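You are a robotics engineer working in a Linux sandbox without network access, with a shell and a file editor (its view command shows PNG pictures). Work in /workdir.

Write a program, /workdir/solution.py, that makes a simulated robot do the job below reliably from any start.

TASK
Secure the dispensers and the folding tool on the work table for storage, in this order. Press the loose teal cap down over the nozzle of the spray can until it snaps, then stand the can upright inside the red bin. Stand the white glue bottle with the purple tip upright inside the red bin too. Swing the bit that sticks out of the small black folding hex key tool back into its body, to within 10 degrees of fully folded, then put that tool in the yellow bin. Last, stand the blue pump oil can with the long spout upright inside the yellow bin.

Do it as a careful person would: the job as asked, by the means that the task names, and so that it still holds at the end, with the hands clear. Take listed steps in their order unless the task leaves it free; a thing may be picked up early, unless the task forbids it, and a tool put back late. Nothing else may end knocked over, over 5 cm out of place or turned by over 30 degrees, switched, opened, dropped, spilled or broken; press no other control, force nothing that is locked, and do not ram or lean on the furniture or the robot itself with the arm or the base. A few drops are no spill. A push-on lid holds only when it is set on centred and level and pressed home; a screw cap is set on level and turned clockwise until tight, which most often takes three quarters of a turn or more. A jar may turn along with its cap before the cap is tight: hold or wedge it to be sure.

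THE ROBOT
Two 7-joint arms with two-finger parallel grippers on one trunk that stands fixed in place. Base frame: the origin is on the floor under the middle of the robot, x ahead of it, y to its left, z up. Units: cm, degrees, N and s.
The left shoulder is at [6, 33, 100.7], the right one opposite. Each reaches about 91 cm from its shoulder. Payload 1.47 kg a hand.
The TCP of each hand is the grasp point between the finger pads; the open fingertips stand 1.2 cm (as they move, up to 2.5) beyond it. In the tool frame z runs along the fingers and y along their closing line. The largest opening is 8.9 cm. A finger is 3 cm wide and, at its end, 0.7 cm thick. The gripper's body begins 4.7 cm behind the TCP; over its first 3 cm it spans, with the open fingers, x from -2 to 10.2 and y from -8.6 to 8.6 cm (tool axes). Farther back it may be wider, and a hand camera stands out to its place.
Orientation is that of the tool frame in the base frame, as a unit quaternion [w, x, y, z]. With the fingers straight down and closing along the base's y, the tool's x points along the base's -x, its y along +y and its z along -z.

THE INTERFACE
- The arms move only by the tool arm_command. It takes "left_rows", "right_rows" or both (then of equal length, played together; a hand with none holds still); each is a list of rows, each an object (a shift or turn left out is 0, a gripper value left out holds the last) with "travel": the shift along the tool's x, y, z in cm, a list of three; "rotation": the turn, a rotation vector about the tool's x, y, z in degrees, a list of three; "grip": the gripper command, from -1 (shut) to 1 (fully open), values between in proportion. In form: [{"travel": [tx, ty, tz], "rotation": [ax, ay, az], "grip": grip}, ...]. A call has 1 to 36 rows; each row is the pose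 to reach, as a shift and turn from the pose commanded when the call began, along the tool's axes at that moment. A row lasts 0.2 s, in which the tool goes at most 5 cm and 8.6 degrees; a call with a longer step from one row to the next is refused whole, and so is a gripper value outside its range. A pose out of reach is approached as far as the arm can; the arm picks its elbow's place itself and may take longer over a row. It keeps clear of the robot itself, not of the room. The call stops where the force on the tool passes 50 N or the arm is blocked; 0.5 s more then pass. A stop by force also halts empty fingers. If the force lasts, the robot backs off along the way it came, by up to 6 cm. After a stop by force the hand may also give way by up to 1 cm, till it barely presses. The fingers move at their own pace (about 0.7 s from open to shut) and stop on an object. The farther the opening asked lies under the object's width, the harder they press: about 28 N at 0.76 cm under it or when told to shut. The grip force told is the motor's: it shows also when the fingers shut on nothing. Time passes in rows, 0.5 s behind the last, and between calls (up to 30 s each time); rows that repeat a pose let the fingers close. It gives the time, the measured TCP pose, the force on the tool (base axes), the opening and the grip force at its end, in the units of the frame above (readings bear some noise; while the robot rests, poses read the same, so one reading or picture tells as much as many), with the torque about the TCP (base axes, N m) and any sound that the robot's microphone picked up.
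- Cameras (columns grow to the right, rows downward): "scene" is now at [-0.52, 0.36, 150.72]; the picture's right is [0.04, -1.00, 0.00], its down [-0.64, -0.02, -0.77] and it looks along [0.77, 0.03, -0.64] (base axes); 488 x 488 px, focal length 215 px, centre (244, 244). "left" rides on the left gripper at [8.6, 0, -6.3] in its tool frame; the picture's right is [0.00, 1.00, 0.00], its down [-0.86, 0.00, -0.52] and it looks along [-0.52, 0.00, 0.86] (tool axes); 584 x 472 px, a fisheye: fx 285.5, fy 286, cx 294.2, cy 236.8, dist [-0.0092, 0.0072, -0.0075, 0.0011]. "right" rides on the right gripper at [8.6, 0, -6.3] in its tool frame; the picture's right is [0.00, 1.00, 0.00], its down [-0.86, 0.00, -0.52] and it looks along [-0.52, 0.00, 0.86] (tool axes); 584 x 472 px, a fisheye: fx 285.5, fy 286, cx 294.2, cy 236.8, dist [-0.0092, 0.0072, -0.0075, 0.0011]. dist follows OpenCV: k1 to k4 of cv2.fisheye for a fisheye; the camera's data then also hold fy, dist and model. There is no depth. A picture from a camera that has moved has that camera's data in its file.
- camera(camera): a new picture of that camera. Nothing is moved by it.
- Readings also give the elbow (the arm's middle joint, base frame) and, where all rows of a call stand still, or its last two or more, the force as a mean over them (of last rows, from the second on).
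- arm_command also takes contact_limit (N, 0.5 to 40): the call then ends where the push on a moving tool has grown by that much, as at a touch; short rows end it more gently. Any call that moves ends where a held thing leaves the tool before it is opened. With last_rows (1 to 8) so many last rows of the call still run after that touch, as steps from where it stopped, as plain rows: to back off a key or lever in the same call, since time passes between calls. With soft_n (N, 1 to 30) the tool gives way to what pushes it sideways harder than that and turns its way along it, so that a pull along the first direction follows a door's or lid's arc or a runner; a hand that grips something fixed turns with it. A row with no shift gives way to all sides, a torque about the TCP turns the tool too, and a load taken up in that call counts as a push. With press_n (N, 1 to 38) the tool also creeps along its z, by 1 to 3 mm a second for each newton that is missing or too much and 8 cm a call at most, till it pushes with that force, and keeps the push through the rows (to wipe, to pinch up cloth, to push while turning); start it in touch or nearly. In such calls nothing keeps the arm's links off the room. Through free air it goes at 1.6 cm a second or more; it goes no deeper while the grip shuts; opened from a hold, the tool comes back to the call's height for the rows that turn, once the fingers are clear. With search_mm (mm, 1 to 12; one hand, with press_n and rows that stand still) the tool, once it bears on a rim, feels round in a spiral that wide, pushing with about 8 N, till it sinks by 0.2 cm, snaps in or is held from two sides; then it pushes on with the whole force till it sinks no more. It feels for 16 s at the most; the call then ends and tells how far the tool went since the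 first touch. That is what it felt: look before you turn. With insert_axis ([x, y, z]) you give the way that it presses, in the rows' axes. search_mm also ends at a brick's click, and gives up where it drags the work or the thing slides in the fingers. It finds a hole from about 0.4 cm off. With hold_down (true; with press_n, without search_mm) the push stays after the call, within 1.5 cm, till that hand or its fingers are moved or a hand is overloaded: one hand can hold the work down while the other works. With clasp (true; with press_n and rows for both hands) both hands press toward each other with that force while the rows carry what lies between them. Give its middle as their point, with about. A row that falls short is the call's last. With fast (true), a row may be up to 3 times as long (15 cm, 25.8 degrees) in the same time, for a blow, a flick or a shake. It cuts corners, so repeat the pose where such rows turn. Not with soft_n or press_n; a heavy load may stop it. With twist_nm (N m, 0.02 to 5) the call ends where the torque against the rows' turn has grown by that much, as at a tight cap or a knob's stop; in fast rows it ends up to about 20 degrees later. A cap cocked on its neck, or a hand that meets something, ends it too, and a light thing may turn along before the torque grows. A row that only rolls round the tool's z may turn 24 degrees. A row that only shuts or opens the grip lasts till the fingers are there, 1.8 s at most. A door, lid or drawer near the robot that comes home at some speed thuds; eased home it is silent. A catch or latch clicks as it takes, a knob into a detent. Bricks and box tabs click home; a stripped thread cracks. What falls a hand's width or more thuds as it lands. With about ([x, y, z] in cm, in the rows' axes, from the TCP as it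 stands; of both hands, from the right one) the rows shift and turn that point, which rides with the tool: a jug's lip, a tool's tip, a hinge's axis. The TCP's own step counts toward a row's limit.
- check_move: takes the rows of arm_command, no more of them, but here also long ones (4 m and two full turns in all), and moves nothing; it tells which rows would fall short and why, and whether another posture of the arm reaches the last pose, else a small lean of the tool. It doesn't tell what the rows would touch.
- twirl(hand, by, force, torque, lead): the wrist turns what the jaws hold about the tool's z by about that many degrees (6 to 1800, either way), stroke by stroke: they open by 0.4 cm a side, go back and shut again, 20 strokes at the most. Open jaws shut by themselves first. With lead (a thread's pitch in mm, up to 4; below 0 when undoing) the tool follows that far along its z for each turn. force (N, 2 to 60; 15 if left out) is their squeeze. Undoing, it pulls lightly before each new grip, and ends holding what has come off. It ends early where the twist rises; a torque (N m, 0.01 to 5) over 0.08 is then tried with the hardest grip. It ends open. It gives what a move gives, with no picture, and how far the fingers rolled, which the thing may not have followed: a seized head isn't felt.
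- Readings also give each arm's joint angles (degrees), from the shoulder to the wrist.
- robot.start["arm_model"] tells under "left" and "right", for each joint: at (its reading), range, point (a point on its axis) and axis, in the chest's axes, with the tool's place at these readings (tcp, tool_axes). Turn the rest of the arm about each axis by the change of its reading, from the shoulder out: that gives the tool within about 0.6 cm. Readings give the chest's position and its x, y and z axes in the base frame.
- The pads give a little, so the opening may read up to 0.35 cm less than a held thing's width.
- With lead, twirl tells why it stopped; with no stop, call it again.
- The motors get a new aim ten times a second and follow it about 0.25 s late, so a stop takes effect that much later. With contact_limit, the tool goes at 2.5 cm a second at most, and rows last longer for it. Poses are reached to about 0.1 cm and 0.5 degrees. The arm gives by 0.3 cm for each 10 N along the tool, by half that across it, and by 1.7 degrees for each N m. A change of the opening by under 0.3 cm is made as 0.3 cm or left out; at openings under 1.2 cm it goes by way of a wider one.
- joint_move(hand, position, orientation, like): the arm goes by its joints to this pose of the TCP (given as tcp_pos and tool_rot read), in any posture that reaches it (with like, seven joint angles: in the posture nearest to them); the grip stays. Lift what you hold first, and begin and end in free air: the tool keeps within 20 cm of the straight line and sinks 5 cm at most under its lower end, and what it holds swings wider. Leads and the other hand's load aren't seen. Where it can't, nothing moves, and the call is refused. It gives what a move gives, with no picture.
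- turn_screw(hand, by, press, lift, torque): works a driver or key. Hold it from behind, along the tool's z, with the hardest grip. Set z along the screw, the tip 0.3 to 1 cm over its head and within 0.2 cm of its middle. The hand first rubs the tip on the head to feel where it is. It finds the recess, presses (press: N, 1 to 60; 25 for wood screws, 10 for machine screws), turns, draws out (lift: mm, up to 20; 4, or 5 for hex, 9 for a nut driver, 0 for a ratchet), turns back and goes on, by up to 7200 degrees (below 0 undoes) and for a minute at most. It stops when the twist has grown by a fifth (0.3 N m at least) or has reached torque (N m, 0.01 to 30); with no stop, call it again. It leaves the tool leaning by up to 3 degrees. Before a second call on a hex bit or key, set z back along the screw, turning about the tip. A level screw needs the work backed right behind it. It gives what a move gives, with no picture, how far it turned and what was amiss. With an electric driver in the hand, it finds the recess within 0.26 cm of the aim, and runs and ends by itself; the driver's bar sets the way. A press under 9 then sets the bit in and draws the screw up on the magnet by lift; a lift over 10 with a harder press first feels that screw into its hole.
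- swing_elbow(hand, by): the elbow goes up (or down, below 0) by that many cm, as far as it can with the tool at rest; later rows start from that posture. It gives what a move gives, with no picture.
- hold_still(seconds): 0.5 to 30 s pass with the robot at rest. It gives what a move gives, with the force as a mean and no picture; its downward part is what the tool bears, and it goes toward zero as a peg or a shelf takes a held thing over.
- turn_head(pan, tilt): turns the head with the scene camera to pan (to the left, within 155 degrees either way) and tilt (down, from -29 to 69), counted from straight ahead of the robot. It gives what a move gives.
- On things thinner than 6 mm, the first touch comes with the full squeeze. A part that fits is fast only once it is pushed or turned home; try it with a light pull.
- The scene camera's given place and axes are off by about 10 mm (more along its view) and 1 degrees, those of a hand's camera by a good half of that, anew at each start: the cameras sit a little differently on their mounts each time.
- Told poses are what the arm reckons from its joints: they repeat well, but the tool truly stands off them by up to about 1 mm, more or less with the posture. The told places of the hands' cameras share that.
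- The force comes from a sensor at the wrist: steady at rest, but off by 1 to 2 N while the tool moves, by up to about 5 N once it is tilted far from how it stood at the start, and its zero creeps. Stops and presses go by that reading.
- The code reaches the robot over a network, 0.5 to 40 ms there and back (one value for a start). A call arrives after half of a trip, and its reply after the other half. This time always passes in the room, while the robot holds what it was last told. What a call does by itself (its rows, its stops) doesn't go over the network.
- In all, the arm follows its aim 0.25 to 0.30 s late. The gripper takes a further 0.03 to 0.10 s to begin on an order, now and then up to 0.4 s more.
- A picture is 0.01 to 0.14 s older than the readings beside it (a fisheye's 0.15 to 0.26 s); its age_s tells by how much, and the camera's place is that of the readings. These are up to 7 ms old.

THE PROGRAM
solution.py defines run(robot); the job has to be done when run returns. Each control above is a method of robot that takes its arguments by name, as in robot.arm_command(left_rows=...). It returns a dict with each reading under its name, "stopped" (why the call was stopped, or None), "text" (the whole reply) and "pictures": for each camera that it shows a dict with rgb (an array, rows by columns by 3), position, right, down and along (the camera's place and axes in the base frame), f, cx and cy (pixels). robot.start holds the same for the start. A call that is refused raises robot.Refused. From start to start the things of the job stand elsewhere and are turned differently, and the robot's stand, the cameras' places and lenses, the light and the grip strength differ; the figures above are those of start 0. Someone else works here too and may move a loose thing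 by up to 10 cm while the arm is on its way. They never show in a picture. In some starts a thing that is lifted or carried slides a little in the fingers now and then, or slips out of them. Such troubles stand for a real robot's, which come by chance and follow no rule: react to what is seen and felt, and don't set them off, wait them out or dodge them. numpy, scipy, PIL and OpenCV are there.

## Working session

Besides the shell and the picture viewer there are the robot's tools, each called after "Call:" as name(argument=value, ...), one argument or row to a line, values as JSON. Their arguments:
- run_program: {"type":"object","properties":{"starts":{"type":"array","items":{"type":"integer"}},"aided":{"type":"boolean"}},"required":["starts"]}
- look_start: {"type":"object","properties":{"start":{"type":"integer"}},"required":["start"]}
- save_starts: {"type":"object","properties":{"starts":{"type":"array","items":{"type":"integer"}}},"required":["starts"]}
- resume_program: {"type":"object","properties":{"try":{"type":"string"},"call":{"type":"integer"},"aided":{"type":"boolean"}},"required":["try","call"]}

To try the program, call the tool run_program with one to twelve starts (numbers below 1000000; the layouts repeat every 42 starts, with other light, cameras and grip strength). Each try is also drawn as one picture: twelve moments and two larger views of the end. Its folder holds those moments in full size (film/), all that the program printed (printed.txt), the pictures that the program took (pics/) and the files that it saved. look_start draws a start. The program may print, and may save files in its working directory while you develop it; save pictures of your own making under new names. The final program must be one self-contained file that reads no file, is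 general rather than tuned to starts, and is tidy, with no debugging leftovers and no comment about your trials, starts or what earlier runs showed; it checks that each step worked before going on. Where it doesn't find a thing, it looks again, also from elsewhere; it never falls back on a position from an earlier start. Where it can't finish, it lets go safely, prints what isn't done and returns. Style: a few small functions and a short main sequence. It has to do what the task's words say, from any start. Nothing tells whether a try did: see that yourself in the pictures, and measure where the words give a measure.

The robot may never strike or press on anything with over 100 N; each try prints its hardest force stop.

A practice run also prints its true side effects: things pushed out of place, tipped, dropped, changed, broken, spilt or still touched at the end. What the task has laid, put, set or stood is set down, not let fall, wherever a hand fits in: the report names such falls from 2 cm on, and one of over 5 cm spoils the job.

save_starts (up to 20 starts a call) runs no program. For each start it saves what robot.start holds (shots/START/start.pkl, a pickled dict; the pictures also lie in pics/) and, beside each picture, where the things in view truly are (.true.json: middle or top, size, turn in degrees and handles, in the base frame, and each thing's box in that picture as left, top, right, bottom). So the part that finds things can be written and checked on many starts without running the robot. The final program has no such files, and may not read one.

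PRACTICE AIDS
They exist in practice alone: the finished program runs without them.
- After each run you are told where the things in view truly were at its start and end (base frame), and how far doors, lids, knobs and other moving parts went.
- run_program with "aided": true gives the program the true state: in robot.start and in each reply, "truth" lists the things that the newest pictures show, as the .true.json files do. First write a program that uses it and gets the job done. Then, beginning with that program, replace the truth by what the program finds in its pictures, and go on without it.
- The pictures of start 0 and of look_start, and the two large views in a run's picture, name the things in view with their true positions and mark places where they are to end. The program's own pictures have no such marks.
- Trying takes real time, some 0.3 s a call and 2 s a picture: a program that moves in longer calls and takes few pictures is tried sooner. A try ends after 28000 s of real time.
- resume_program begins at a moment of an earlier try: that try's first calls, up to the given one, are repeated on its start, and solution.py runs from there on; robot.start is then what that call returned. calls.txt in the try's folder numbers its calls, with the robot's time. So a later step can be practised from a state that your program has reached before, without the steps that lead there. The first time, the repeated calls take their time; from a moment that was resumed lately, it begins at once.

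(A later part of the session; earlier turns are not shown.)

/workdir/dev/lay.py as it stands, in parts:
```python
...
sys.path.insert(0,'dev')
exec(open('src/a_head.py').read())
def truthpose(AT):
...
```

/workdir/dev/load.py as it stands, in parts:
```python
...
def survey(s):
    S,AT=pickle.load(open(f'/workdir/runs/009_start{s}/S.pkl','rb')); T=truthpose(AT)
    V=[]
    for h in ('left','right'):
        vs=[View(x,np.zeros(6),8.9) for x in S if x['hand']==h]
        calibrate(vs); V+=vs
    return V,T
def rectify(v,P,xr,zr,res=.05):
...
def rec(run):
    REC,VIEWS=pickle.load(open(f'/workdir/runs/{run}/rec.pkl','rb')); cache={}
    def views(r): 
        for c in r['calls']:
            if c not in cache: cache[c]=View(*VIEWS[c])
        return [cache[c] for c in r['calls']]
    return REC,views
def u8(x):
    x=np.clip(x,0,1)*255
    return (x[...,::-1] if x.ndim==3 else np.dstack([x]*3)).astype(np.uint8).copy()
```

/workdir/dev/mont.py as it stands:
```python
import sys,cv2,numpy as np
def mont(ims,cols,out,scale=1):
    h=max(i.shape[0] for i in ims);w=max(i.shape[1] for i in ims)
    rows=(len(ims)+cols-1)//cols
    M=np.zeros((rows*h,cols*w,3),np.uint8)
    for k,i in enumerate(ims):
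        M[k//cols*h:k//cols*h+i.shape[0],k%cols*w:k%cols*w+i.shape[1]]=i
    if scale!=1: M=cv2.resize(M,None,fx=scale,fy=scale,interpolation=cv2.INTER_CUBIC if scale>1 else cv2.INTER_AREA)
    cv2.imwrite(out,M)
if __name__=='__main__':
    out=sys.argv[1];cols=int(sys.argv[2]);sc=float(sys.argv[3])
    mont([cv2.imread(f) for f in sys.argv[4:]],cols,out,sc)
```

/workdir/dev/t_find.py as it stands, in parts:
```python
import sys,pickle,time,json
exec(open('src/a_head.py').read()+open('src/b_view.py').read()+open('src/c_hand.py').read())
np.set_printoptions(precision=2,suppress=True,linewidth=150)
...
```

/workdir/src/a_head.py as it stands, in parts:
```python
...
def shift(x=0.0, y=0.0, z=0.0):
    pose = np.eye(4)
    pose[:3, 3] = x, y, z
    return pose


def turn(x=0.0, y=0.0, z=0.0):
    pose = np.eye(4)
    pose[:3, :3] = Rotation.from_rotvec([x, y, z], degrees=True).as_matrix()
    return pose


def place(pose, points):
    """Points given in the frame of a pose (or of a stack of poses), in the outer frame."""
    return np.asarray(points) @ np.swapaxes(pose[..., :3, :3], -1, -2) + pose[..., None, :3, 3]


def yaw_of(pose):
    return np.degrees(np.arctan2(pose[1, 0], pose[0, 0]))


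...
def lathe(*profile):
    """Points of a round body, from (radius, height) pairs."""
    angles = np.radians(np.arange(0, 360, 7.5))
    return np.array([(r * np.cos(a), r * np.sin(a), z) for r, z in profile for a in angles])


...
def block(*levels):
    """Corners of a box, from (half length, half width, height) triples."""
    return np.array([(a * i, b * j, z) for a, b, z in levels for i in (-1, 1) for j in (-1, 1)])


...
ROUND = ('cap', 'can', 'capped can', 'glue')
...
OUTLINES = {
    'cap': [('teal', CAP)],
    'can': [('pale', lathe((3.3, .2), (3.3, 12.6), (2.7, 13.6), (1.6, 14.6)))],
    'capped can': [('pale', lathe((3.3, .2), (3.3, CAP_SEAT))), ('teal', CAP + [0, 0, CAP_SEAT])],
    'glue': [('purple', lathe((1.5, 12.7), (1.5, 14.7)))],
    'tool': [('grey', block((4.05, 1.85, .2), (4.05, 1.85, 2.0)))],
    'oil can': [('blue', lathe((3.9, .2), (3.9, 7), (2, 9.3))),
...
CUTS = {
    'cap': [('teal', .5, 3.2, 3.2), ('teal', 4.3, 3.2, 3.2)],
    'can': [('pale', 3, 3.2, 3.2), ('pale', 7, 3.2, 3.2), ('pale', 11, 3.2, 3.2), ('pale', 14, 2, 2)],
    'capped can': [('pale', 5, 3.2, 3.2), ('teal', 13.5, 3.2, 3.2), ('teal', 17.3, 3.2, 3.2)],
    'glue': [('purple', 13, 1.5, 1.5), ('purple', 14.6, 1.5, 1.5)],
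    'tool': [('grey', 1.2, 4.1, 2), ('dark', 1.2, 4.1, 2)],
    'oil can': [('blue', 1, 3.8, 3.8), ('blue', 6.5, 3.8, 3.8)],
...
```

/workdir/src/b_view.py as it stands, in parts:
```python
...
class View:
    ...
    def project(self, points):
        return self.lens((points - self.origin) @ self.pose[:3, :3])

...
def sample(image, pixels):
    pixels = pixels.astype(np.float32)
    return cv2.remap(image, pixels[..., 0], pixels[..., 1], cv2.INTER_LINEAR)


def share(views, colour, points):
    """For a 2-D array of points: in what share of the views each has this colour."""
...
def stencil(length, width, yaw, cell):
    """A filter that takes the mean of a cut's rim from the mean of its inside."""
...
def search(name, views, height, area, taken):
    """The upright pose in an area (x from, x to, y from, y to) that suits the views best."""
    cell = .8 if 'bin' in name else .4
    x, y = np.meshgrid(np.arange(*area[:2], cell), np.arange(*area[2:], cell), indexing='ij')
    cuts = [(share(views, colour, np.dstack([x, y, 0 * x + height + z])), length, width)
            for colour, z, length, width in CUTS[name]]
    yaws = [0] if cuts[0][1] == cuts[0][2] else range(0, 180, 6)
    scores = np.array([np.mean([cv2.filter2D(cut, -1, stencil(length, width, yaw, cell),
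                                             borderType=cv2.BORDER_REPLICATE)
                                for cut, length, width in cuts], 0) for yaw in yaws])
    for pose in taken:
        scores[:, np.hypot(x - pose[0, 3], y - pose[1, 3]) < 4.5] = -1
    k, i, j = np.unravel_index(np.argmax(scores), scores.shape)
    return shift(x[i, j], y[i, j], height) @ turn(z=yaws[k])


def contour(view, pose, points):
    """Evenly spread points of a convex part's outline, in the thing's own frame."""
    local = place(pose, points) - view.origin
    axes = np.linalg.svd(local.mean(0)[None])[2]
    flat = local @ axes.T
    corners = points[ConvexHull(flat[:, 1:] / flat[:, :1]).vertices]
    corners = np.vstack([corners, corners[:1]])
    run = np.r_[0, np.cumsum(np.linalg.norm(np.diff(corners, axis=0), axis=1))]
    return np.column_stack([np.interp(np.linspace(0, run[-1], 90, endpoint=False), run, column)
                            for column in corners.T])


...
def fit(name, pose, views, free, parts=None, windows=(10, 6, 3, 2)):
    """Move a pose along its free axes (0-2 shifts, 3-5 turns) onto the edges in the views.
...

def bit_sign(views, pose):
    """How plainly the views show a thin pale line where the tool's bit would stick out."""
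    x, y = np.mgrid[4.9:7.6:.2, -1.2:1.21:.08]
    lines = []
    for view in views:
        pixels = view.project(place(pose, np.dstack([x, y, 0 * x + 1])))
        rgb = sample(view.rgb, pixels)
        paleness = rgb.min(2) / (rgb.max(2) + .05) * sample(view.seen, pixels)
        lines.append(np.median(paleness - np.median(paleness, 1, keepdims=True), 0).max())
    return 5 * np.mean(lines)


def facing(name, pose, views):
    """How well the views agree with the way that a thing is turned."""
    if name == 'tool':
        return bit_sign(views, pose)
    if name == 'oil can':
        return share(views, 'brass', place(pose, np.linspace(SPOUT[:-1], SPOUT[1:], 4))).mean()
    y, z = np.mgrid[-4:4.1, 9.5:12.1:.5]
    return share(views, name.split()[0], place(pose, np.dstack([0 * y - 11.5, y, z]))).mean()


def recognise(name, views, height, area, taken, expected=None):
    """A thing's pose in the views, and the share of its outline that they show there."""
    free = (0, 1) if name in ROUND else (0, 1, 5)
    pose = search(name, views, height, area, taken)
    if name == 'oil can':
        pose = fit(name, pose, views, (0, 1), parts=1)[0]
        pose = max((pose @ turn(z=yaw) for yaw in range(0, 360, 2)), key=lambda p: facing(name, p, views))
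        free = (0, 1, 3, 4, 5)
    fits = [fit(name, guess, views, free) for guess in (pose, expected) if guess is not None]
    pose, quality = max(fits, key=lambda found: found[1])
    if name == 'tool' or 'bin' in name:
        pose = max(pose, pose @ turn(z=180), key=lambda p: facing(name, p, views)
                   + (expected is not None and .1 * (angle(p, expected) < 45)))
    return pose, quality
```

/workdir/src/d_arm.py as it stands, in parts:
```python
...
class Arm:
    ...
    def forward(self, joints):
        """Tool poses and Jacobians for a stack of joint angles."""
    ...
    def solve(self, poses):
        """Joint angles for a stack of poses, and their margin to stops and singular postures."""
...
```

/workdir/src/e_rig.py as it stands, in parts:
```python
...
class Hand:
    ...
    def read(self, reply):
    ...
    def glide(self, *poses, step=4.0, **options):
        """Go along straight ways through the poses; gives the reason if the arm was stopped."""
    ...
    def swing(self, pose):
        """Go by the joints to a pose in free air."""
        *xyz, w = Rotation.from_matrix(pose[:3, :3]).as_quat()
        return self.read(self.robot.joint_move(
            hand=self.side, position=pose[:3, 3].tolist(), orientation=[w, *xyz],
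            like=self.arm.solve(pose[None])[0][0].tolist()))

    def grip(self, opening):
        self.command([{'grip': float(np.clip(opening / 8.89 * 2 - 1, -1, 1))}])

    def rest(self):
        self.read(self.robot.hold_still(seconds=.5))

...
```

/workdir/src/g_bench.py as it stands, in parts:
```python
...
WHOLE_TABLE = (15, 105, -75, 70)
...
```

View /tmp/m.png

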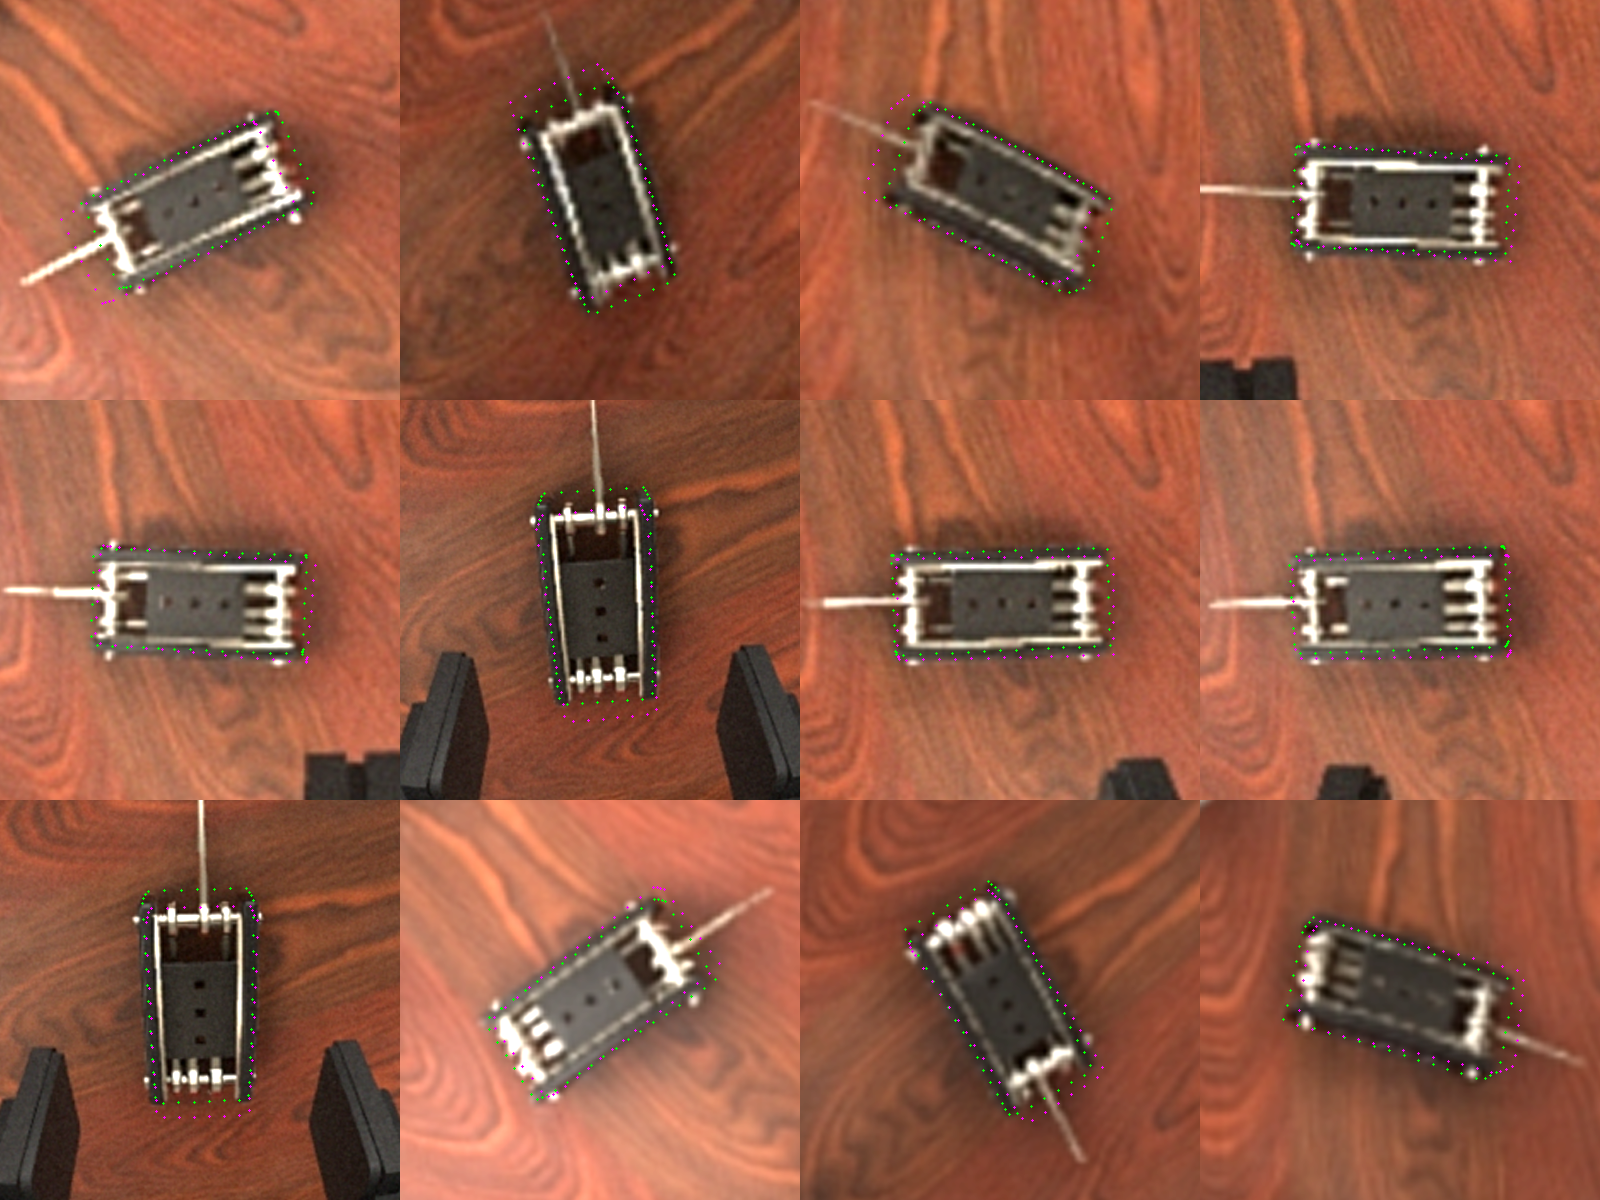

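```bash
cd /workdir; cat > /tmp/t.py <<'E'
exec(open('/workdir/dev/load.py').read())
cases=[]
for run in ('017_start1','017_start9'):
    REC,views=rec(run)
    cases+=[(views(r),r['true']@shift(z=71.6-r['true'][2,3])) for r in REC if r['name']=='tool']
for s in (0,8,17,26,27,30):
    V,T=survey(s); P=T['tool'].copy(); P[2,3]=71.6
    V=[v for v in V if v.seen[tuple(np.clip(v.project(P[None,:3,3])[0][::-1].astype(int),0,[471,583]))]>0]
    cases.append((V,P))
rng=np.random.default_rng(0); offs=[shift(*rng.normal(0,.5,2))@turn(z=rng.normal(0,4)) for _ in range(2)]
for L,W,z0,z1 in ((4.05,1.85,.2,2),(3.8,1.9,.4,1.9),(3.7,1.9,.6,1.7),(3.6,1.95,.6,1.8),(3.7,1.95,.9,1.7),(3.55,1.9,.9,1.9)):
    OUTLINES['tool']=[('grey',block((L,W,z0),(L,W,z1)))]
    E=[]
    for V,T in cases:
        for o in offs:
            p,q=fit('tool',T@o,V,(0,1,5)); d=np.linalg.inv(T)@p; E.append([d[0,3],d[1,3],yaw_of(d),q,len(V)])
    E=np.array(E); print(L,W,z0,z1,'x',E[::2,0],'rms',np.sqrt((E[:,:3]**2).mean(0)),'q',E[:,3].min().round(2),E[:,3].mean().round(2))
print(E[::2,4])
E
python /tmp/t.py
```

```text
4.05 1.85 0.2 2 x [ 0.87 -0.28 -0.51 -0.22 -0.62  0.33  0.22 -0.75  0.75  0.47 -0.01  0.17] rms [0.5  0.16 1.85] q 0.4 0.64
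3.8 1.9 0.4 1.9 x [ 0.33  0.26 -0.2   0.18 -0.26 -0.2   0.5  -0.23  0.28  0.08 -0.21 -0.09] rms [0.26 0.17 1.82] q 0.55 0.74
3.7 1.9 0.6 1.7 x [ 0.21  0.36 -0.1   0.28 -0.16 -0.19  0.41 -0.25  0.23  0.12  0.19 -0.21] rms [0.23 0.17 1.93] q 0.59 0.76
3.6 1.95 0.6 1.8 x [ 0.22  0.28  0.01  0.27 -0.04 -0.21  0.33 -0.22  0.2   0.07  0.07 -0.27] rms [0.21 0.17 1.69] q 0.62 0.79
3.7 1.95 0.9 1.7 x [ 0.2   0.26  0.01  0.25 -0.09 -0.21  0.31 -0.21  0.23  0.07  0.14 -0.22] rms [0.2  0.16 1.9 ] q 0.6 0.77
3.55 1.9 0.9 1.9 x [ 0.23  0.27  0.11  0.25  0.08 -0.18  0.24 -0.19  0.19  0.1  -0.04 -0.33] rms [0.2  0.16 1.84] q 0.65 0.78
[10.  2.  1.  2.  1. 10.  8.  7.  7.  9.  7.  7.]
```

```bash
cd /workdir; cat > /tmp/t.py <<'E'
exec(open('/workdir/dev/load.py').read())
ims=[]
REC,views=rec('017_start1')
for r in REC:
        if r['name'] not in('glue','can','capped can') or len(r['calls'])>2: continue
        for v in views(r)[:1]:
            T=r['true']; c=v.project(place(T,[[0,0,11]]))[0]; h=int(285/np.linalg.norm(v.origin-place(T,[[0,0,13]])[0])*9); k=400/(2*h)
            M=np.array([[k,0,200-k*c[0]],[0,k,200-k*c[1]]])
            im=cv2.warpAffine(v.picture['rgb'][...,::-1].copy(),M,(400,400),flags=cv2.INTER_CUBIC)
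            im=np.clip(im*1.3,0,255).astype(np.uint8)
            for P,col in ((r['true'],(0,255,0)),(r['pose'],(255,0,255))):
              for _,pts in OUTLINES[r['name']]:
                px=v.project(place(P,contour(v,P,pts)))
                for p in px[::2]: cv2.circle(im,tuple(int(a) for a in M@[*p,1]),1,col,-1)
            ims.append(im)
mont(ims[:12],4,'/tmp/m.png')
E
python /tmp/t.py
```

```text
(no output)
```

View /tmp/m.png

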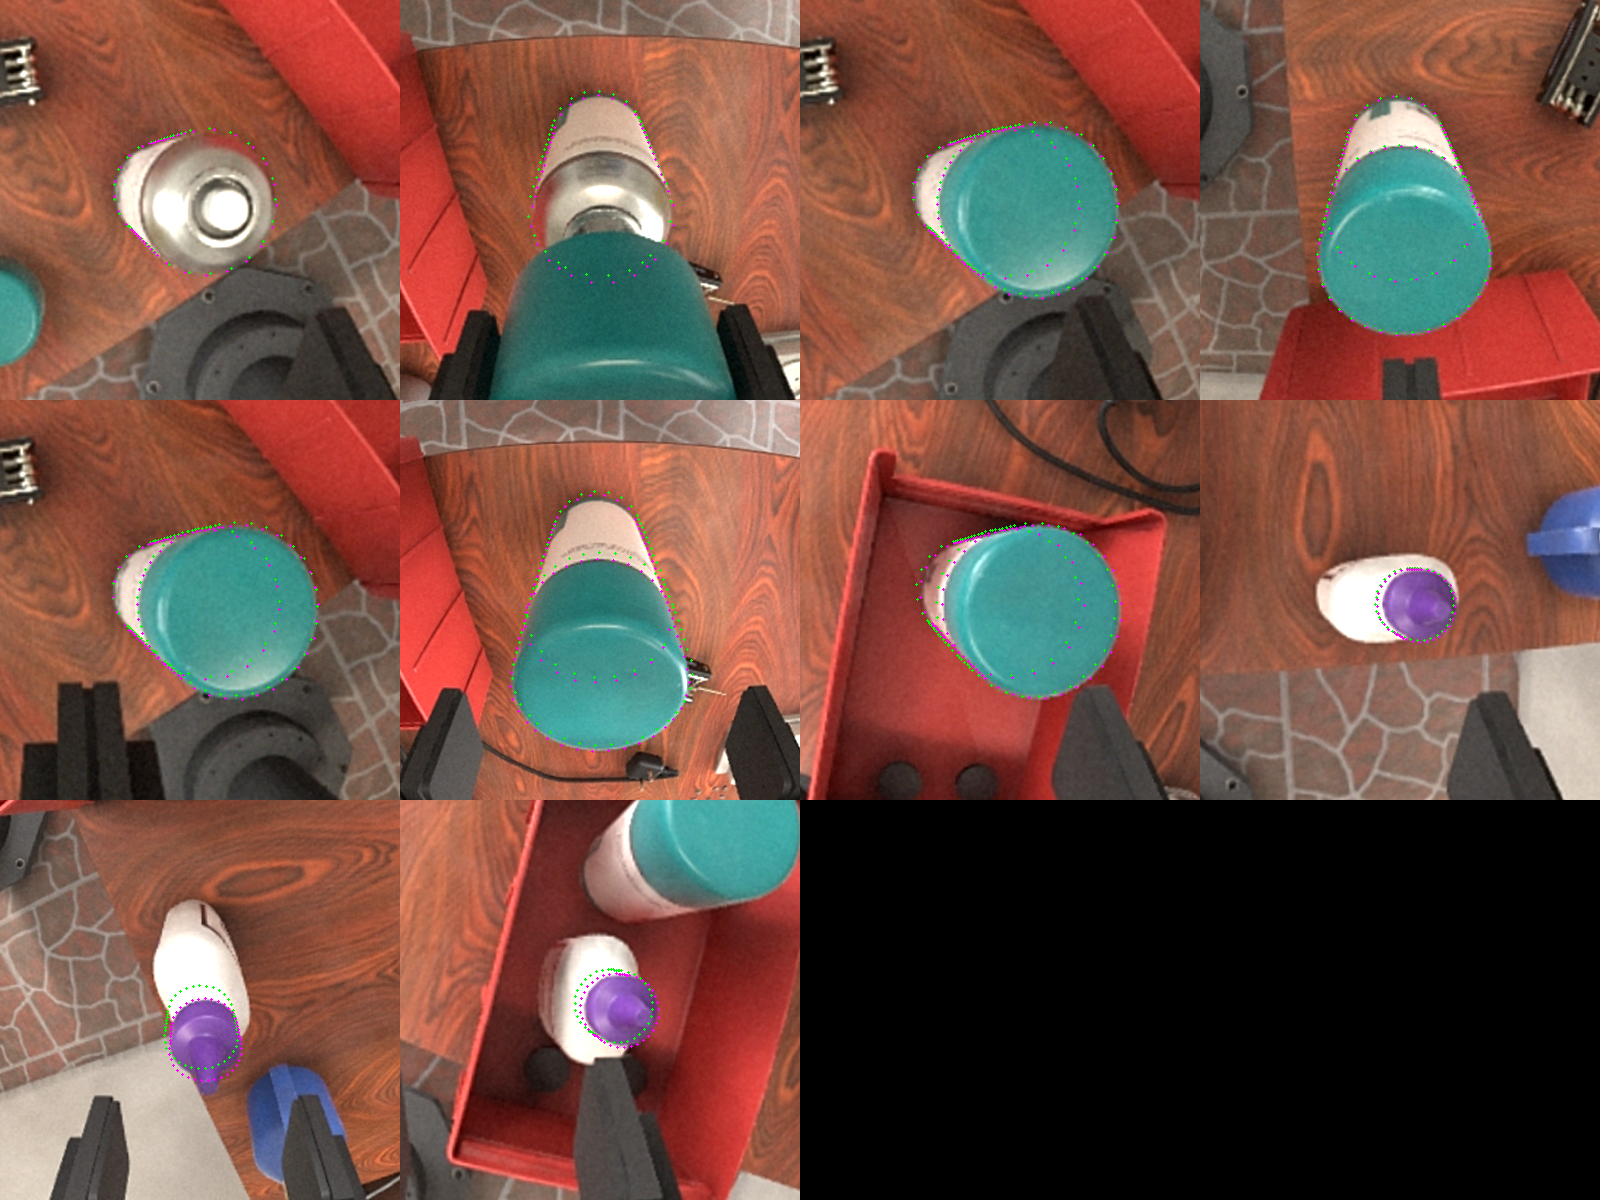

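```bash
cd /workdir; python - <<'E'
import re
def sub(f,a,b,c=1):
    s=open(f).read(); assert a in s,(f,a); open(f,'w').write(s.replace(a,b,c))
sub('src/a_head.py',"block((4.05, 1.85, .2), (4.05, 1.85, 2.0))","block((3.6, 1.95, .7), (3.6, 1.95, 1.8))")
sub('src/a_head.py',"[('grey', 1.2, 4.1, 2), ('dark', 1.2, 4.1, 2)]","[('grey', 1.2, 3.8, 2), ('dark', 1.2, 3.8, 2)]")
sub('src/a_head.py',"lathe((1.5, 12.7), (1.5, 14.7))","lathe((1.5, 13), (1.5, 14.7), (.2, 16.8))")
sub('src/b_view.py','''    """The upright pose in an area (x from, x to, y from, y to) that suits the views best."""''','''    """Upright poses in an area (x from, x to, y from, y to) that suit the views, each turned otherwise."""''')
sub('src/b_view.py','''    yaws = [0] if cuts[0][1] == cuts[0][2] else range(0, 180, 6)
    scores = np.array([np.mean([cv2.filter2D(cut, -1, stencil(length, width, yaw, cell),
                                             borderType=cv2.BORDER_REPLICATE)
                                for cut, length, width in cuts], 0) for yaw in yaws])
    for pose in taken:
        scores[:, np.hypot(x - pose[0, 3], y - pose[1, 3]) < 4.5] = -1
    k, i, j = np.unravel_index(np.argmax(scores), scores.shape)
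    return shift(x[i, j], y[i, j], height) @ turn(z=yaws[k])
''','''    for yaws in [[0]] if cuts[0][1] == cuts[0][2] else np.arange(0, 180, 6).reshape(3, -1):
        scores = np.array([sum(cv2.filter2D(cut ** 2, -1, stencil(length, width, yaw, cell),
                                            borderType=cv2.BORDER_REPLICATE)
                               for cut, length, width in cuts) for yaw in yaws])
        for pose in taken:
            scores[:, np.hypot(x - pose[0, 3], y - pose[1, 3]) < 4.5] = -9
        k, i, j = np.unravel_index(np.argmax(scores), scores.shape)
        yield shift(x[i, j], y[i, j], height) @ turn(z=yaws[k])
''')
sub('src/b_view.py','''    pose = search(name, views, height, area, taken)
    if name == 'oil can':
        pose = fit(name, pose, views, (0, 1), parts=1)[0]
        pose = max((pose @ turn(z=yaw) for yaw in range(0, 360, 2)), key=lambda p: facing(name, p, views))
        free = (0, 1, 3, 4, 5)
    fits = [fit(name, guess, views, free) for guess in (pose, expected) if guess is not None]
''','''    guesses = list(search(name, views, height, area, taken))
    if name == 'oil can':
        pose = fit(name, guesses[0], views, (0, 1), parts=1)[0]
        guesses = [max((pose @ turn(z=yaw) for yaw in range(0, 360, 2)), key=lambda p: facing(name, p, views))]
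        free = (0, 1, 3, 4, 5)
    fits = [fit(name, guess, views, free) for guess in (*guesses, expected) if guess is not None]
''')
sub('src/b_view.py',"\n\n\n\ndef bit_sign","\n\n\ndef bit_sign")
sub('src/e_rig.py','''        *xyz, w = Rotation.from_matrix(pose[:3, :3]).as_quat()
        return self.read(self.robot.joint_move(
            hand=self.side, position=pose[:3, 3].tolist(), orientation=[w, *xyz],
            like=self.arm.solve(pose[None])[0][0].tolist()))
''','''        *xyz, w = Rotation.from_matrix(pose[:3, :3]).as_quat()
        joints = self.arm.solve(pose[None])[0][0]
        try:
            return self.read(self.robot.joint_move(hand=self.side, position=pose[:3, 3].tolist(),
                                                   orientation=[w, *xyz], like=joints.tolist()))
        except self.robot.Refused:
            way = self.arm.forward(np.linspace(self.reply[self.side + '_joint angles'], joints, 16))[0]
            way[:, 2, 3] = np.maximum(way[:, 2, 3], min(self.pose[2, 3], pose[2, 3]))
            return self.glide(*way[1:-1], pose)
''')
E
cat > dev/t_rec.py <<'E'
# re-run the recorded recognise calls with the present sources
exec(open('/workdir/dev/load.py').read())
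names=sys.argv[1].split(',') if sys.argv[1]!='all' else None
for run in sys.argv[2:]:
    REC,views=rec(run); out={}
    for r in REC:
        n=r['name']
        if names and n not in names or r['true'] is None: continue
        p,q=recognise(n,views(r),r['height'],r['area'],r['taken'],r['expected']); T=r['true']
        e=np.hypot(*(p-T)[:2,3]); a=0 if n in ROUND else (yaw_of(p)-yaw_of(T)+180)%360-180
        out.setdefault(n,[]).append(f"n{len(r['calls'])} {e:.1f}"+(f'/{a:.0f}' if n not in ROUND else '')+f' q{q:.2f}'+(' <<<' if e>.8 or abs(a)>8 or q<.4 else ''))
    for n,o in out.items(): print(run,n,' | '.join(o))
E
python dev/t_rec.py all 017_start1 017_start9
```

```text
017_start1 red bin n10 0.1/-0 q0.71 | n2 0.2/-0 q0.71 | n1 0.4/0 q0.70 | n2 0.2/0 q0.70 | n1 0.4/0 q0.70
017_start1 yellow bin n10 0.1/0 q0.80 | n2 0.1/0 q0.69 | n2 0.1/0 q0.68
017_start1 oil can n10 0.2/1 q0.72
017_start1 glue n10 0.1 q0.94 | n2 0.1 q0.90 | n1 0.5 q0.78 | n2 0.3 q0.87
017_start1 cap n10 0.0 q0.85 | n2 0.1 q0.90 | n1 0.1 q0.45
017_start1 can n10 0.1 q0.73 | n2 0.0 q0.55 | n1 0.3 q0.65
017_start1 tool n10 0.2/2 q0.80 | n2 0.4/-2 q0.86 | n1 0.0/-0 q0.67 | n2 0.4/-3 q0.84 | n1 0.0/-0 q0.66
017_start1 capped can n2 0.1 q0.71 | n1 0.0 q0.78 | n2 0.1 q0.70 | n1 0.3 q0.64 | n2 0.2 q0.65
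017_start9 red bin n10 0.1/-0 q0.85 | n2 5.8/91 q0.31 <<< | n1 6.3/109 q0.04 <<< | n1 6.2/109 q0.04 <<< | n1 6.3/110 q0.04 <<< | n1 6.3/112 q0.03 <<<
017_start9 yellow bin n10 0.1/0 q0.93
017_start9 oil can n10 0.1/1 q0.70
017_start9 glue n10 0.2 q0.94
017_start9 cap n10 0.1 q0.69 | n2 0.1 q0.90 | n1 0.1 q0.56
017_start9 can n10 0.1 q0.70 | n2 0.0 q0.64 | n1 0.1 q0.54
017_start9 tool n10 0.2/2 q0.71
017_start9 capped can n2 0.0 q0.75 | n1 0.2 q0.77 | n2 0.1 q0.74 | n1 0.3 q0.68
```

```bash
cd /workdir; cat > /tmp/t.py <<'E'
exec(open('/workdir/dev/load.py').read())
cases=[]
for run in ('017_start1','017_start9'):
    REC,views=rec(run)
    cases+=[(r['name'],views(r),r['true'],r['area']) for r in REC if 'bin' in r['name']]
for s in (0,8,17,26,27,30):
    V,T=survey(s)
    for n in ('red bin','yellow bin'):
        if n in T:
            x,y=T[n][:2,3]
            cases.append((n,V,T[n],WHOLE_TABLE))
            cases.append((n,[V[0],V[5]] if n=='red bin' else [V[2]],T[n],(x-12,x+17,y-18,y+10)))
for cuts in ([(11.5,11.7,7.4)],[(9,11.7,7.4),(12,11.7,7.4)],[(6,11.6,7.3),(12,11.7,7.4)]):
    for c in ('red','yellow'): CUTS[c+' bin']=[(c,*k) for k in cuts]
    o=[]
    for n,V,T,area in cases:
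        p,q=recognise(n,V,71.6,area,[]); e=np.hypot(*(p-T)[:2,3]); a=(yaw_of(p)-yaw_of(T)+180)%360-180
        o.append(f'{q:.2f}' if e<.7 and abs(a)<4 else f'[{n[0]}{len(V)} {e:.1f}/{a:.0f} q{q:.2f}]')
    print(cuts,*o)
E
python /tmp/t.py
```

```text
[(11.5, 11.7, 7.4)] 0.71 0.80 0.71 0.70 0.70 [r1 6.7/0 q0.39] [y2 1.5/-180 q0.62] 0.68 0.85 0.93 0.75 [r1 9.3/-84 q0.00] [r1 9.3/-84 q0.00] [r1 9.3/-84 q0.00] [r1 9.3/-84 q0.00] 0.85 [r2 0.3/180 q0.80] 0.87 0.68 0.78 0.75 0.85 0.69 0.83 0.80 [y10 0.2/180 q0.83] [y1 0.2/180 q0.78] 0.90 0.75 0.80 0.63 0.89 [r2 5.9/179 q0.44] 0.86 [y1 5.4/91 q0.24] 0.87 [r2 0.1/-180 q0.80] 0.84 [y1 7.0/-178 q0.45]
[(9, 11.7, 7.4), (12, 11.7, 7.4)] 0.71 0.80 0.71 [r1 1.9/-148 q0.10] [r2 2.0/-180 q0.57] [r1 4.6/90 q0.20] 0.69 0.68 0.85 0.93 0.75 [r1 9.3/-84 q0.00] [r1 9.3/-84 q0.00] [r1 9.3/-84 q0.00] [r1 9.3/-84 q0.00] 0.85 [r2 0.3/180 q0.80] 0.87 0.68 0.78 0.75 0.85 0.69 0.74 [r2 2.1/-106 q0.23] [y10 0.2/180 q0.83] [y1 5.9/90 q0.35] 0.90 0.76 0.80 0.64 0.89 0.82 0.89 [y1 5.4/91 q0.24] 0.87 [r2 0.1/-180 q0.80] 0.84 [y1 7.0/-178 q0.45]
[(6, 11.6, 7.3), (12, 11.7, 7.4)] 0.71 0.80 0.72 [r1 5.1/91 q0.12] [r2 5.8/-180 q0.50] [r1 6.2/-90 q0.36] 0.69 0.68 0.84 0.93 0.75 [r1 9.3/-84 q0.00] [r1 9.3/-84 q0.00] [r1 9.3/-84 q0.00] [r1 9.3/-84 q0.00] 0.85 0.75 0.87 [y1 2.4/-180 q0.57] 0.78 0.75 0.85 0.66 0.83 0.74 [y10 0.2/180 q0.83] [y1 5.9/87 q0.35] 0.90 0.75 0.80 0.64 0.89 [r2 5.9/179 q0.44] 0.84 [y1 5.4/91 q0.24] 0.87 [r2 0.1/-180 q0.80] 0.84 [y1 7.0/-177 q0.45]
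```

```bash
cd /workdir; cat > /tmp/t.py <<'E'
exec(open('/workdir/dev/load.py').read())
cases=[]
for run in ('017_start1','017_start9'):
    REC,views=rec(run)
    cases+=[(r['name'],views(r),r['true'],r['area']) for r in REC if 'bin' in r['name']][:8]
for s in (0,8,17,26,27,30):
    V,T=survey(s)
    for n in ('red bin','yellow bin'):
        if n in T:
            x,y=T[n][:2,3]
            cases.append((n,V,T[n],WHOLE_TABLE))
            cases.append((n,[V[0],V[5]] if n=='red bin' else [V[2]],T[n],(x-12,x+17,y-18,y+10)))
def stencil(length, width, yaw, cell):
    half = int((np.hypot(length, width) + 2) / cell)
    x, y = np.mgrid[-half:half + 1, -half:half + 1] * cell
    c, s = np.cos(np.radians(yaw)), np.sin(np.radians(yaw))
    along, across = abs(c * x + s * y) - length, abs(c * y - s * x) - width
    out = np.hypot(x, y) - width if length == width else np.maximum(along, across)
    inside, rim = out < 0, (out > .3) & (out < 1.8)
    return inside/inside.sum(), rim/rim.sum()
def search(name, views, height, area, taken):
    cell = .8
    x, y = np.meshgrid(np.arange(area[0]-14,area[1]+14, cell), np.arange(area[2]-14,area[3]+14, cell), indexing='ij')
    cuts=[]
    for colour, z, length, width in CUTS[name]:
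        P=np.dstack([x, y, 0 * x + height + z]); h=share(views,colour,P); cuts.append((h,share(views,'any',P)-h,length,width))
    yaws=range(0,180,6); sc=[]
    for yaw in yaws:
        t=0
        for h,m,l,w in cuts:
            i,r=stencil(l,w,yaw,cell); t=t+cv2.filter2D(h-W*m,-1,i)+cv2.filter2D(m,-1,r)
        sc.append(t)
    sc=np.array(sc); sc[:,(x<area[0])|(x>area[1])|(y<area[2])|(y>area[3])]=-99
    k, i, j = np.unravel_index(np.argmax(sc), sc.shape)
    global G; G=shift(x[i, j], y[i, j], height) @ turn(z=yaws[k])
    yield G
for n,V,T,area in cases:
    for v in V: v.masks['any']=v.seen
for W,cuts in itertools.product((1,3,6),([(.5,11.4,7.1),(12,11.7,7.4)],[(.5,11.4,7.1),(6.5,11.6,7.3),(12,11.7,7.4)])):
    for c in ('red','yellow'): CUTS[c+' bin']=[(c,*k) for k in cuts]
    o=[];ge=[]
    for n,V,T,area in cases:
        p,q=recognise(n,V,71.6,area,[]); e=np.hypot(*(p-T)[:2,3]); a=(yaw_of(p)-yaw_of(T)+90)%180-90; ge.append(np.hypot(*(G-T)[:2,3]))
        if not(e<.7 and abs(a)<4): o.append(f'[{n[0]}{len(V)} {e:.1f}/{a:.0f} q{q:.2f}]')
    print(W,len(cuts),'coarse',np.percentile(ge,[50,90,100]),*o)
for n,V,T,area in cases:
    a,b=facing(n,T,V),facing(n,T@turn(z=180),V)
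    if a<b+.2: print(n,len(V),T[:2,3],yaw_of(T),round(a,2),round(b,2))
E
python /tmp/t.py
```

```text
1 2 coarse [0.5  7.08 8.66] [r1 4.9/-90 q0.12] [r2 7.1/0 q0.50] [r1 4.4/-90 q0.19] [r1 8.7/35 q0.17] [r1 8.6/35 q0.18] [r1 8.7/35 q0.17] [r1 8.7/34 q0.17] [y1 2.4/0 q0.57] [y1 3.0/-1 q0.54] [y1 7.0/3 q0.45]
1 3 coarse [0.58 5.49 8.66] [r1 1.3/50 q0.06] [r2 7.1/0 q0.50] [r1 4.4/-90 q0.19] [r1 8.7/35 q0.17] [r1 8.7/35 q0.17] [r1 8.7/34 q0.17] [y1 2.5/0 q0.57]
3 2 coarse [0.4  2.51 7.48] [r2 7.6/-0 q0.47] [y1 3.0/-1 q0.54]
3 3 coarse [0.41 2.51 6.69] [r1 2.7/0 q0.62] [r2 7.4/-0 q0.49]
6 2 coarse [0.4  0.89 7.48] [r2 7.6/-0 q0.47] [y1 3.0/-1 q0.54] [y1 5.5/-87 q0.46]
6 3 coarse [0.4  2.51 6.69] [r2 7.4/-0 q0.49]
yellow bin 10 [36.4 48.7] -86.0 0.53 0.93
yellow bin 1 [36.4 48.7] -86.0 0.45 0.83
red bin 10 [35.9 -3.7] 28.000000000000025 0.88 0.79
red bin 2 [35.9 -3.7] 28.000000000000025 0.83 0.91
```

```bash
cd /workdir; cat > /tmp/t.py <<'E'
exec(open('/workdir/dev/load.py').read())
ims=[]
for s in (17,27,30,8):
    V,T=survey(s)
    for n in ('red bin','yellow bin'):
        P,q=recognise(n,V,71.6,WHOLE_TABLE,[])
        k=np.argsort([-(np.linalg.inv(P)@v.pose)[0,3]*(sample(v.seen,v.project(place(P,[[[11.5,0,4]]])))[0,0]) for v in V])[0]
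        ims.append(rectify(V[k],P@shift(11.6)@turn(z=90),(-10,10),(-2,14),.05)); print(s,n,(np.linalg.inv(P)@V[k].pose)[:3,3])
REC,views=rec('017_start1'); r=[r for r in REC if r['name']=='red bin'][3]
for v in views(r): ims+=[cv2.resize(u8(v.rgb),(400,320)),cv2.resize(u8(v.masks['red']),(400,320))]
mont(ims,4,'/tmp/m.png')
E
python /tmp/t.py
```

```text
17 red bin [37.22 31.4  41.55]
17 yellow bin [-42.95 -19.29  42.52]
27 red bin [-28.78  -9.8   44.17]
27 yellow bin [71.28 39.57 50.4 ]
30 red bin [45.03 17.54 42.  ]
30 yellow bin [-29.01  39.8   43.55]
8 red bin [12.22 19.49 49.04]
8 yellow bin [ 7.64  6.03 45.88]
```

View /tmp/m.png

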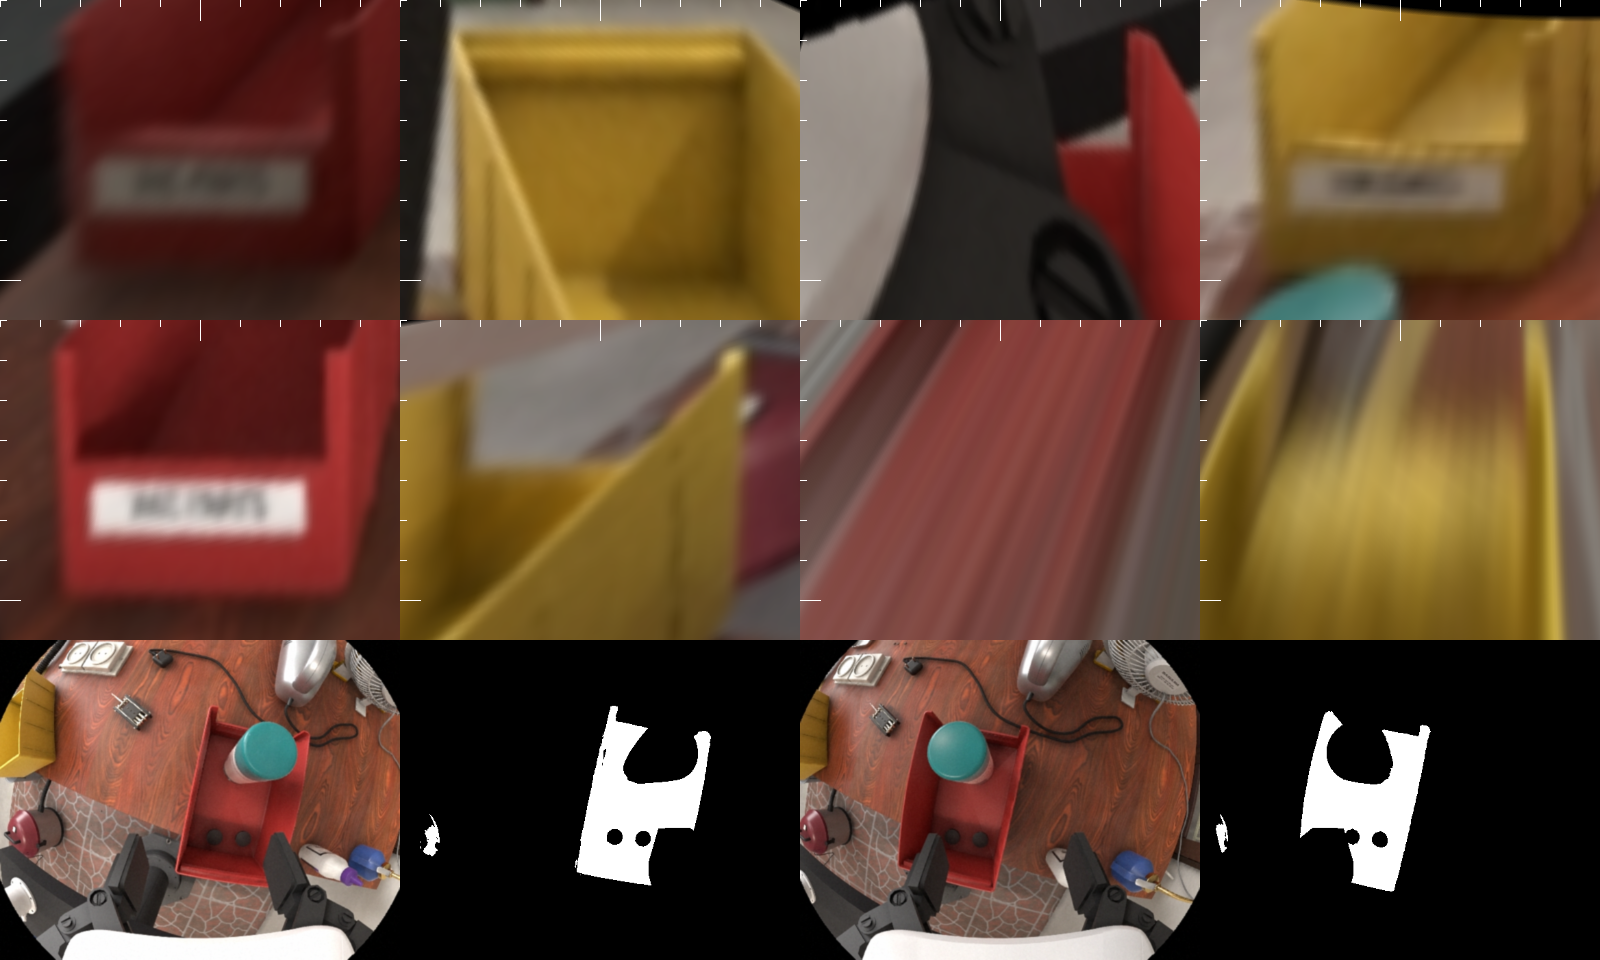

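```bash
cd /workdir; python - <<'E'
import re
def sub(f,a,b,c=1):
    s=open(f).read(); assert a in s,(f,a); open(f,'w').write(s.replace(a,b,c))
s=open('src/b_view.py').read()
i=s.index('def stencil'); j=s.index('def contour')
s=s[:i]+'''def stencil(length, width, yaw, cell):
    """Filters that take the mean of a cut's inside and of the rim round it."""
    half = int((np.hypot(length, width) + 2) / cell)
    x, y = np.mgrid[-half:half + 1, -half:half + 1] * cell
    c, s = np.cos(np.radians(yaw)), np.sin(np.radians(yaw))
    along, across = abs(c * x + s * y) - length, abs(c * y - s * x) - width
    out = np.hypot(x, y) - width if length == width else np.maximum(along, across)
    inside, rim = out < 0, (out > .3) & (out < 1.8)
    ends, sides = rim & (along > across), rim & (along <= across)
    return inside / inside.sum(), (ends / ends.sum() + sides / sides.sum()) / 2


def search(name, views, height, area, taken):
    """Upright poses in an area (x from, x to, y from, y to) that suit the views, each turned otherwise."""
    cell, solid = (.8, SOLID) if 'bin' in name else (.4, SOLID2)
    x, y = np.meshgrid(np.arange(*area[:2], cell), np.arange(*area[2:], cell), indexing='ij')
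    cuts = [(*(share(views, tint, np.dstack([x, y, 0 * x + height + z])) for tint in (colour, 'wood')), size)
            for colour, z, *size in CUTS[name]]

    def score(yaw, own, table, size):
        inside, rim = stencil(*size, yaw, cell)
        return cv2.filter2D(own, -1, inside - rim) - solid * cv2.filter2D(table, -1, inside)

    for yaws in [[0]] if name in (*ROUND, 'oil can') else np.arange(0, 180, 6).reshape(3, -1):
        scores = np.array([sum(score(yaw, *cut) for cut in cuts) for yaw in yaws])
        for pose in taken:
            scores[:, np.hypot(x - pose[0, 3], y - pose[1, 3]) < 4.5] = -np.inf
        k, i, j = np.unravel_index(np.argmax(scores), scores.shape)
        yield shift(x[i, j], y[i, j], height) @ turn(z=yaws[k])


'''+s[j:]
s=s.replace('''    y, z = np.mgrid[-4:4.1, 9.5:12.1:.5]
    return share(views, name.split()[0], place(pose, np.dstack([0 * y - 11.5, y, z]))).mean()
''','''    return np.mean([front_sign(view, pose, name.split()[0]) for view in views]) * 3
''')
s=s.replace('''def facing(name''','''def front_sign(view, pose, colour):
    """How plainly a view shows a bin's front: its label from outside, its notch from inside."""
    z, y = np.meshgrid([2, 4.6, 9, 11], np.arange(-4.5, 4.6, .5), indexing='ij')
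    pixels = view.project(place(pose, np.dstack([0 * y + 11.6, y, z])))
    foot, label, notch, top = sample(view.masks[colour], pixels)
    ahead = (np.linalg.inv(pose) @ view.pose)[0, 3] - 11.6
    signs = foot * notch * (1 - label) if ahead > 0 else label * (1 - notch) * (1 - top)
    return (signs * sample(view.seen, pixels).min(0)).mean() * min(abs(ahead) / 15, 1)


def facing(name''')
open('src/b_view.py','w').write(s)
E
cat > /tmp/t.py <<'E'
exec(open('/workdir/dev/load.py').read())
cases=[]
for run in ('017_start1','017_start9'):
    REC,views=rec(run)
    cases+=[(r['name'],views(r),r['true'],r['area']) for r in REC if 'bin' in r['name']][:8]
for s in (0,8,17,26,27,30):
    V,T=survey(s)
    for n in ('red bin','yellow bin'):
        if n in T:
            x,y=T[n][:2,3]
            cases.append((n,V,T[n],WHOLE_TABLE))
            cases.append((n,[V[0],V[5]] if n=='red bin' else [V[2]],T[n],(x-12,x+17,y-18,y+10)))
for SOLID,cuts in itertools.product((2,5,10),([(.5,11.4,7.1),(12,11.7,7.4)],[(.5,11.4,7.1),(6.5,11.6,7.3),(12,11.7,7.4)])):
    for c in ('red','yellow'): CUTS[c+' bin']=[(c,*k) for k in cuts]
    o=[]
    for n,V,T,area in cases:
        p,q=recognise(n,V,71.6,area,[]); e=np.hypot(*(p-T)[:2,3]); a=(yaw_of(p)-yaw_of(T)+180)%360-180
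        if not(e<.7 and abs(a)<4): o.append(f'[{n[0]}{len(V)} {e:.1f}/{a:.0f} q{q:.2f}]')
    print(SOLID,len(cuts),*o)
print(*[f'{n[0]}{len(V)} {facing(n,T,V):.2f}/{facing(n,T@turn(z=180),V):.2f}' for n,V,T,area in cases],sep=' | ')
E
python /tmp/t.py
```

```text
2 2 [r2 1.8/180 q0.62] [r2 2.0/-180 q0.57] [r1 14.4/-0 q0.33] [r1 9.1/1 q0.11] [r1 8.5/-84 q0.00] [r1 9.1/35 q0.17] [r1 9.1/2 q0.11] [y1 3.1/-1 q0.55]
2 3 [r2 2.0/-180 q0.57] [r1 14.4/-0 q0.33] [r1 9.1/1 q0.11] [r1 9.0/1 q0.11] [r1 9.1/2 q0.11] [r1 9.1/2 q0.11] [y1 2.4/0 q0.57]
5 2 [r2 2.1/180 q0.65] [r1 2.7/-180 q0.62] [r2 2.0/-180 q0.57] [y2 1.5/0 q0.62] [r1 9.0/4 q0.11]
5 3 [r2 2.2/-180 q0.62] [r1 2.7/-180 q0.62] [r2 2.5/180 q0.52] [y2 1.5/0 q0.62] [r1 9.7/33 q0.17] [r1 4.0/-180 q0.11] [r1 9.7/35 q0.17] [r1 9.7/34 q0.16]
10 2 [r2 2.1/180 q0.65] [r1 2.7/-180 q0.62] [r2 2.0/-180 q0.57] [y2 1.5/0 q0.62] [y2 1.5/0 q0.62] [r2 2.6/180 q0.52] [r10 6.0/-90 q0.52]
10 3 [r2 2.1/180 q0.65] [r1 2.7/-180 q0.62] [r2 2.1/-180 q0.57] [y2 1.5/0 q0.62] [r10 5.9/-90 q0.51]
r10 0.96/0.00 | y10 0.90/0.00 | r2 2.04/0.00 | r1 0.14/0.00 | r2 0.88/0.00 | r1 0.00/0.01 | y2 1.96/0.00 | y2 1.96/0.00 | r10 1.17/0.00 | y10 0.50/0.00 | r2 1.33/0.00 | r1 0.00/0.00 | r1 0.00/0.00 | r1 0.00/0.00 | r1 0.00/0.00 | r10 0.92/0.04 | r2 0.22/0.00 | y10 0.73/0.00 | y1 3.00/0.00 | r10 0.74/0.00 | r2 1.16/0.00 | y10 0.81/0.00 | y1 3.00/0.00 | r10 0.91/0.02 | r2 1.53/0.01 | y10 0.05/0.00 | y1 0.02/0.00 | r10 1.42/0.00 | r2 0.72/0.02 | y10 1.35/0.00 | y1 0.17/0.00 | r10 0.46/0.00 | r2 1.50/0.00 | y10 0.33/0.00 | y1 1.27/0.00 | r10 1.08/0.00 | r2 1.37/0.00 | y10 0.30/0.00 | y1 3.00/0.00
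```

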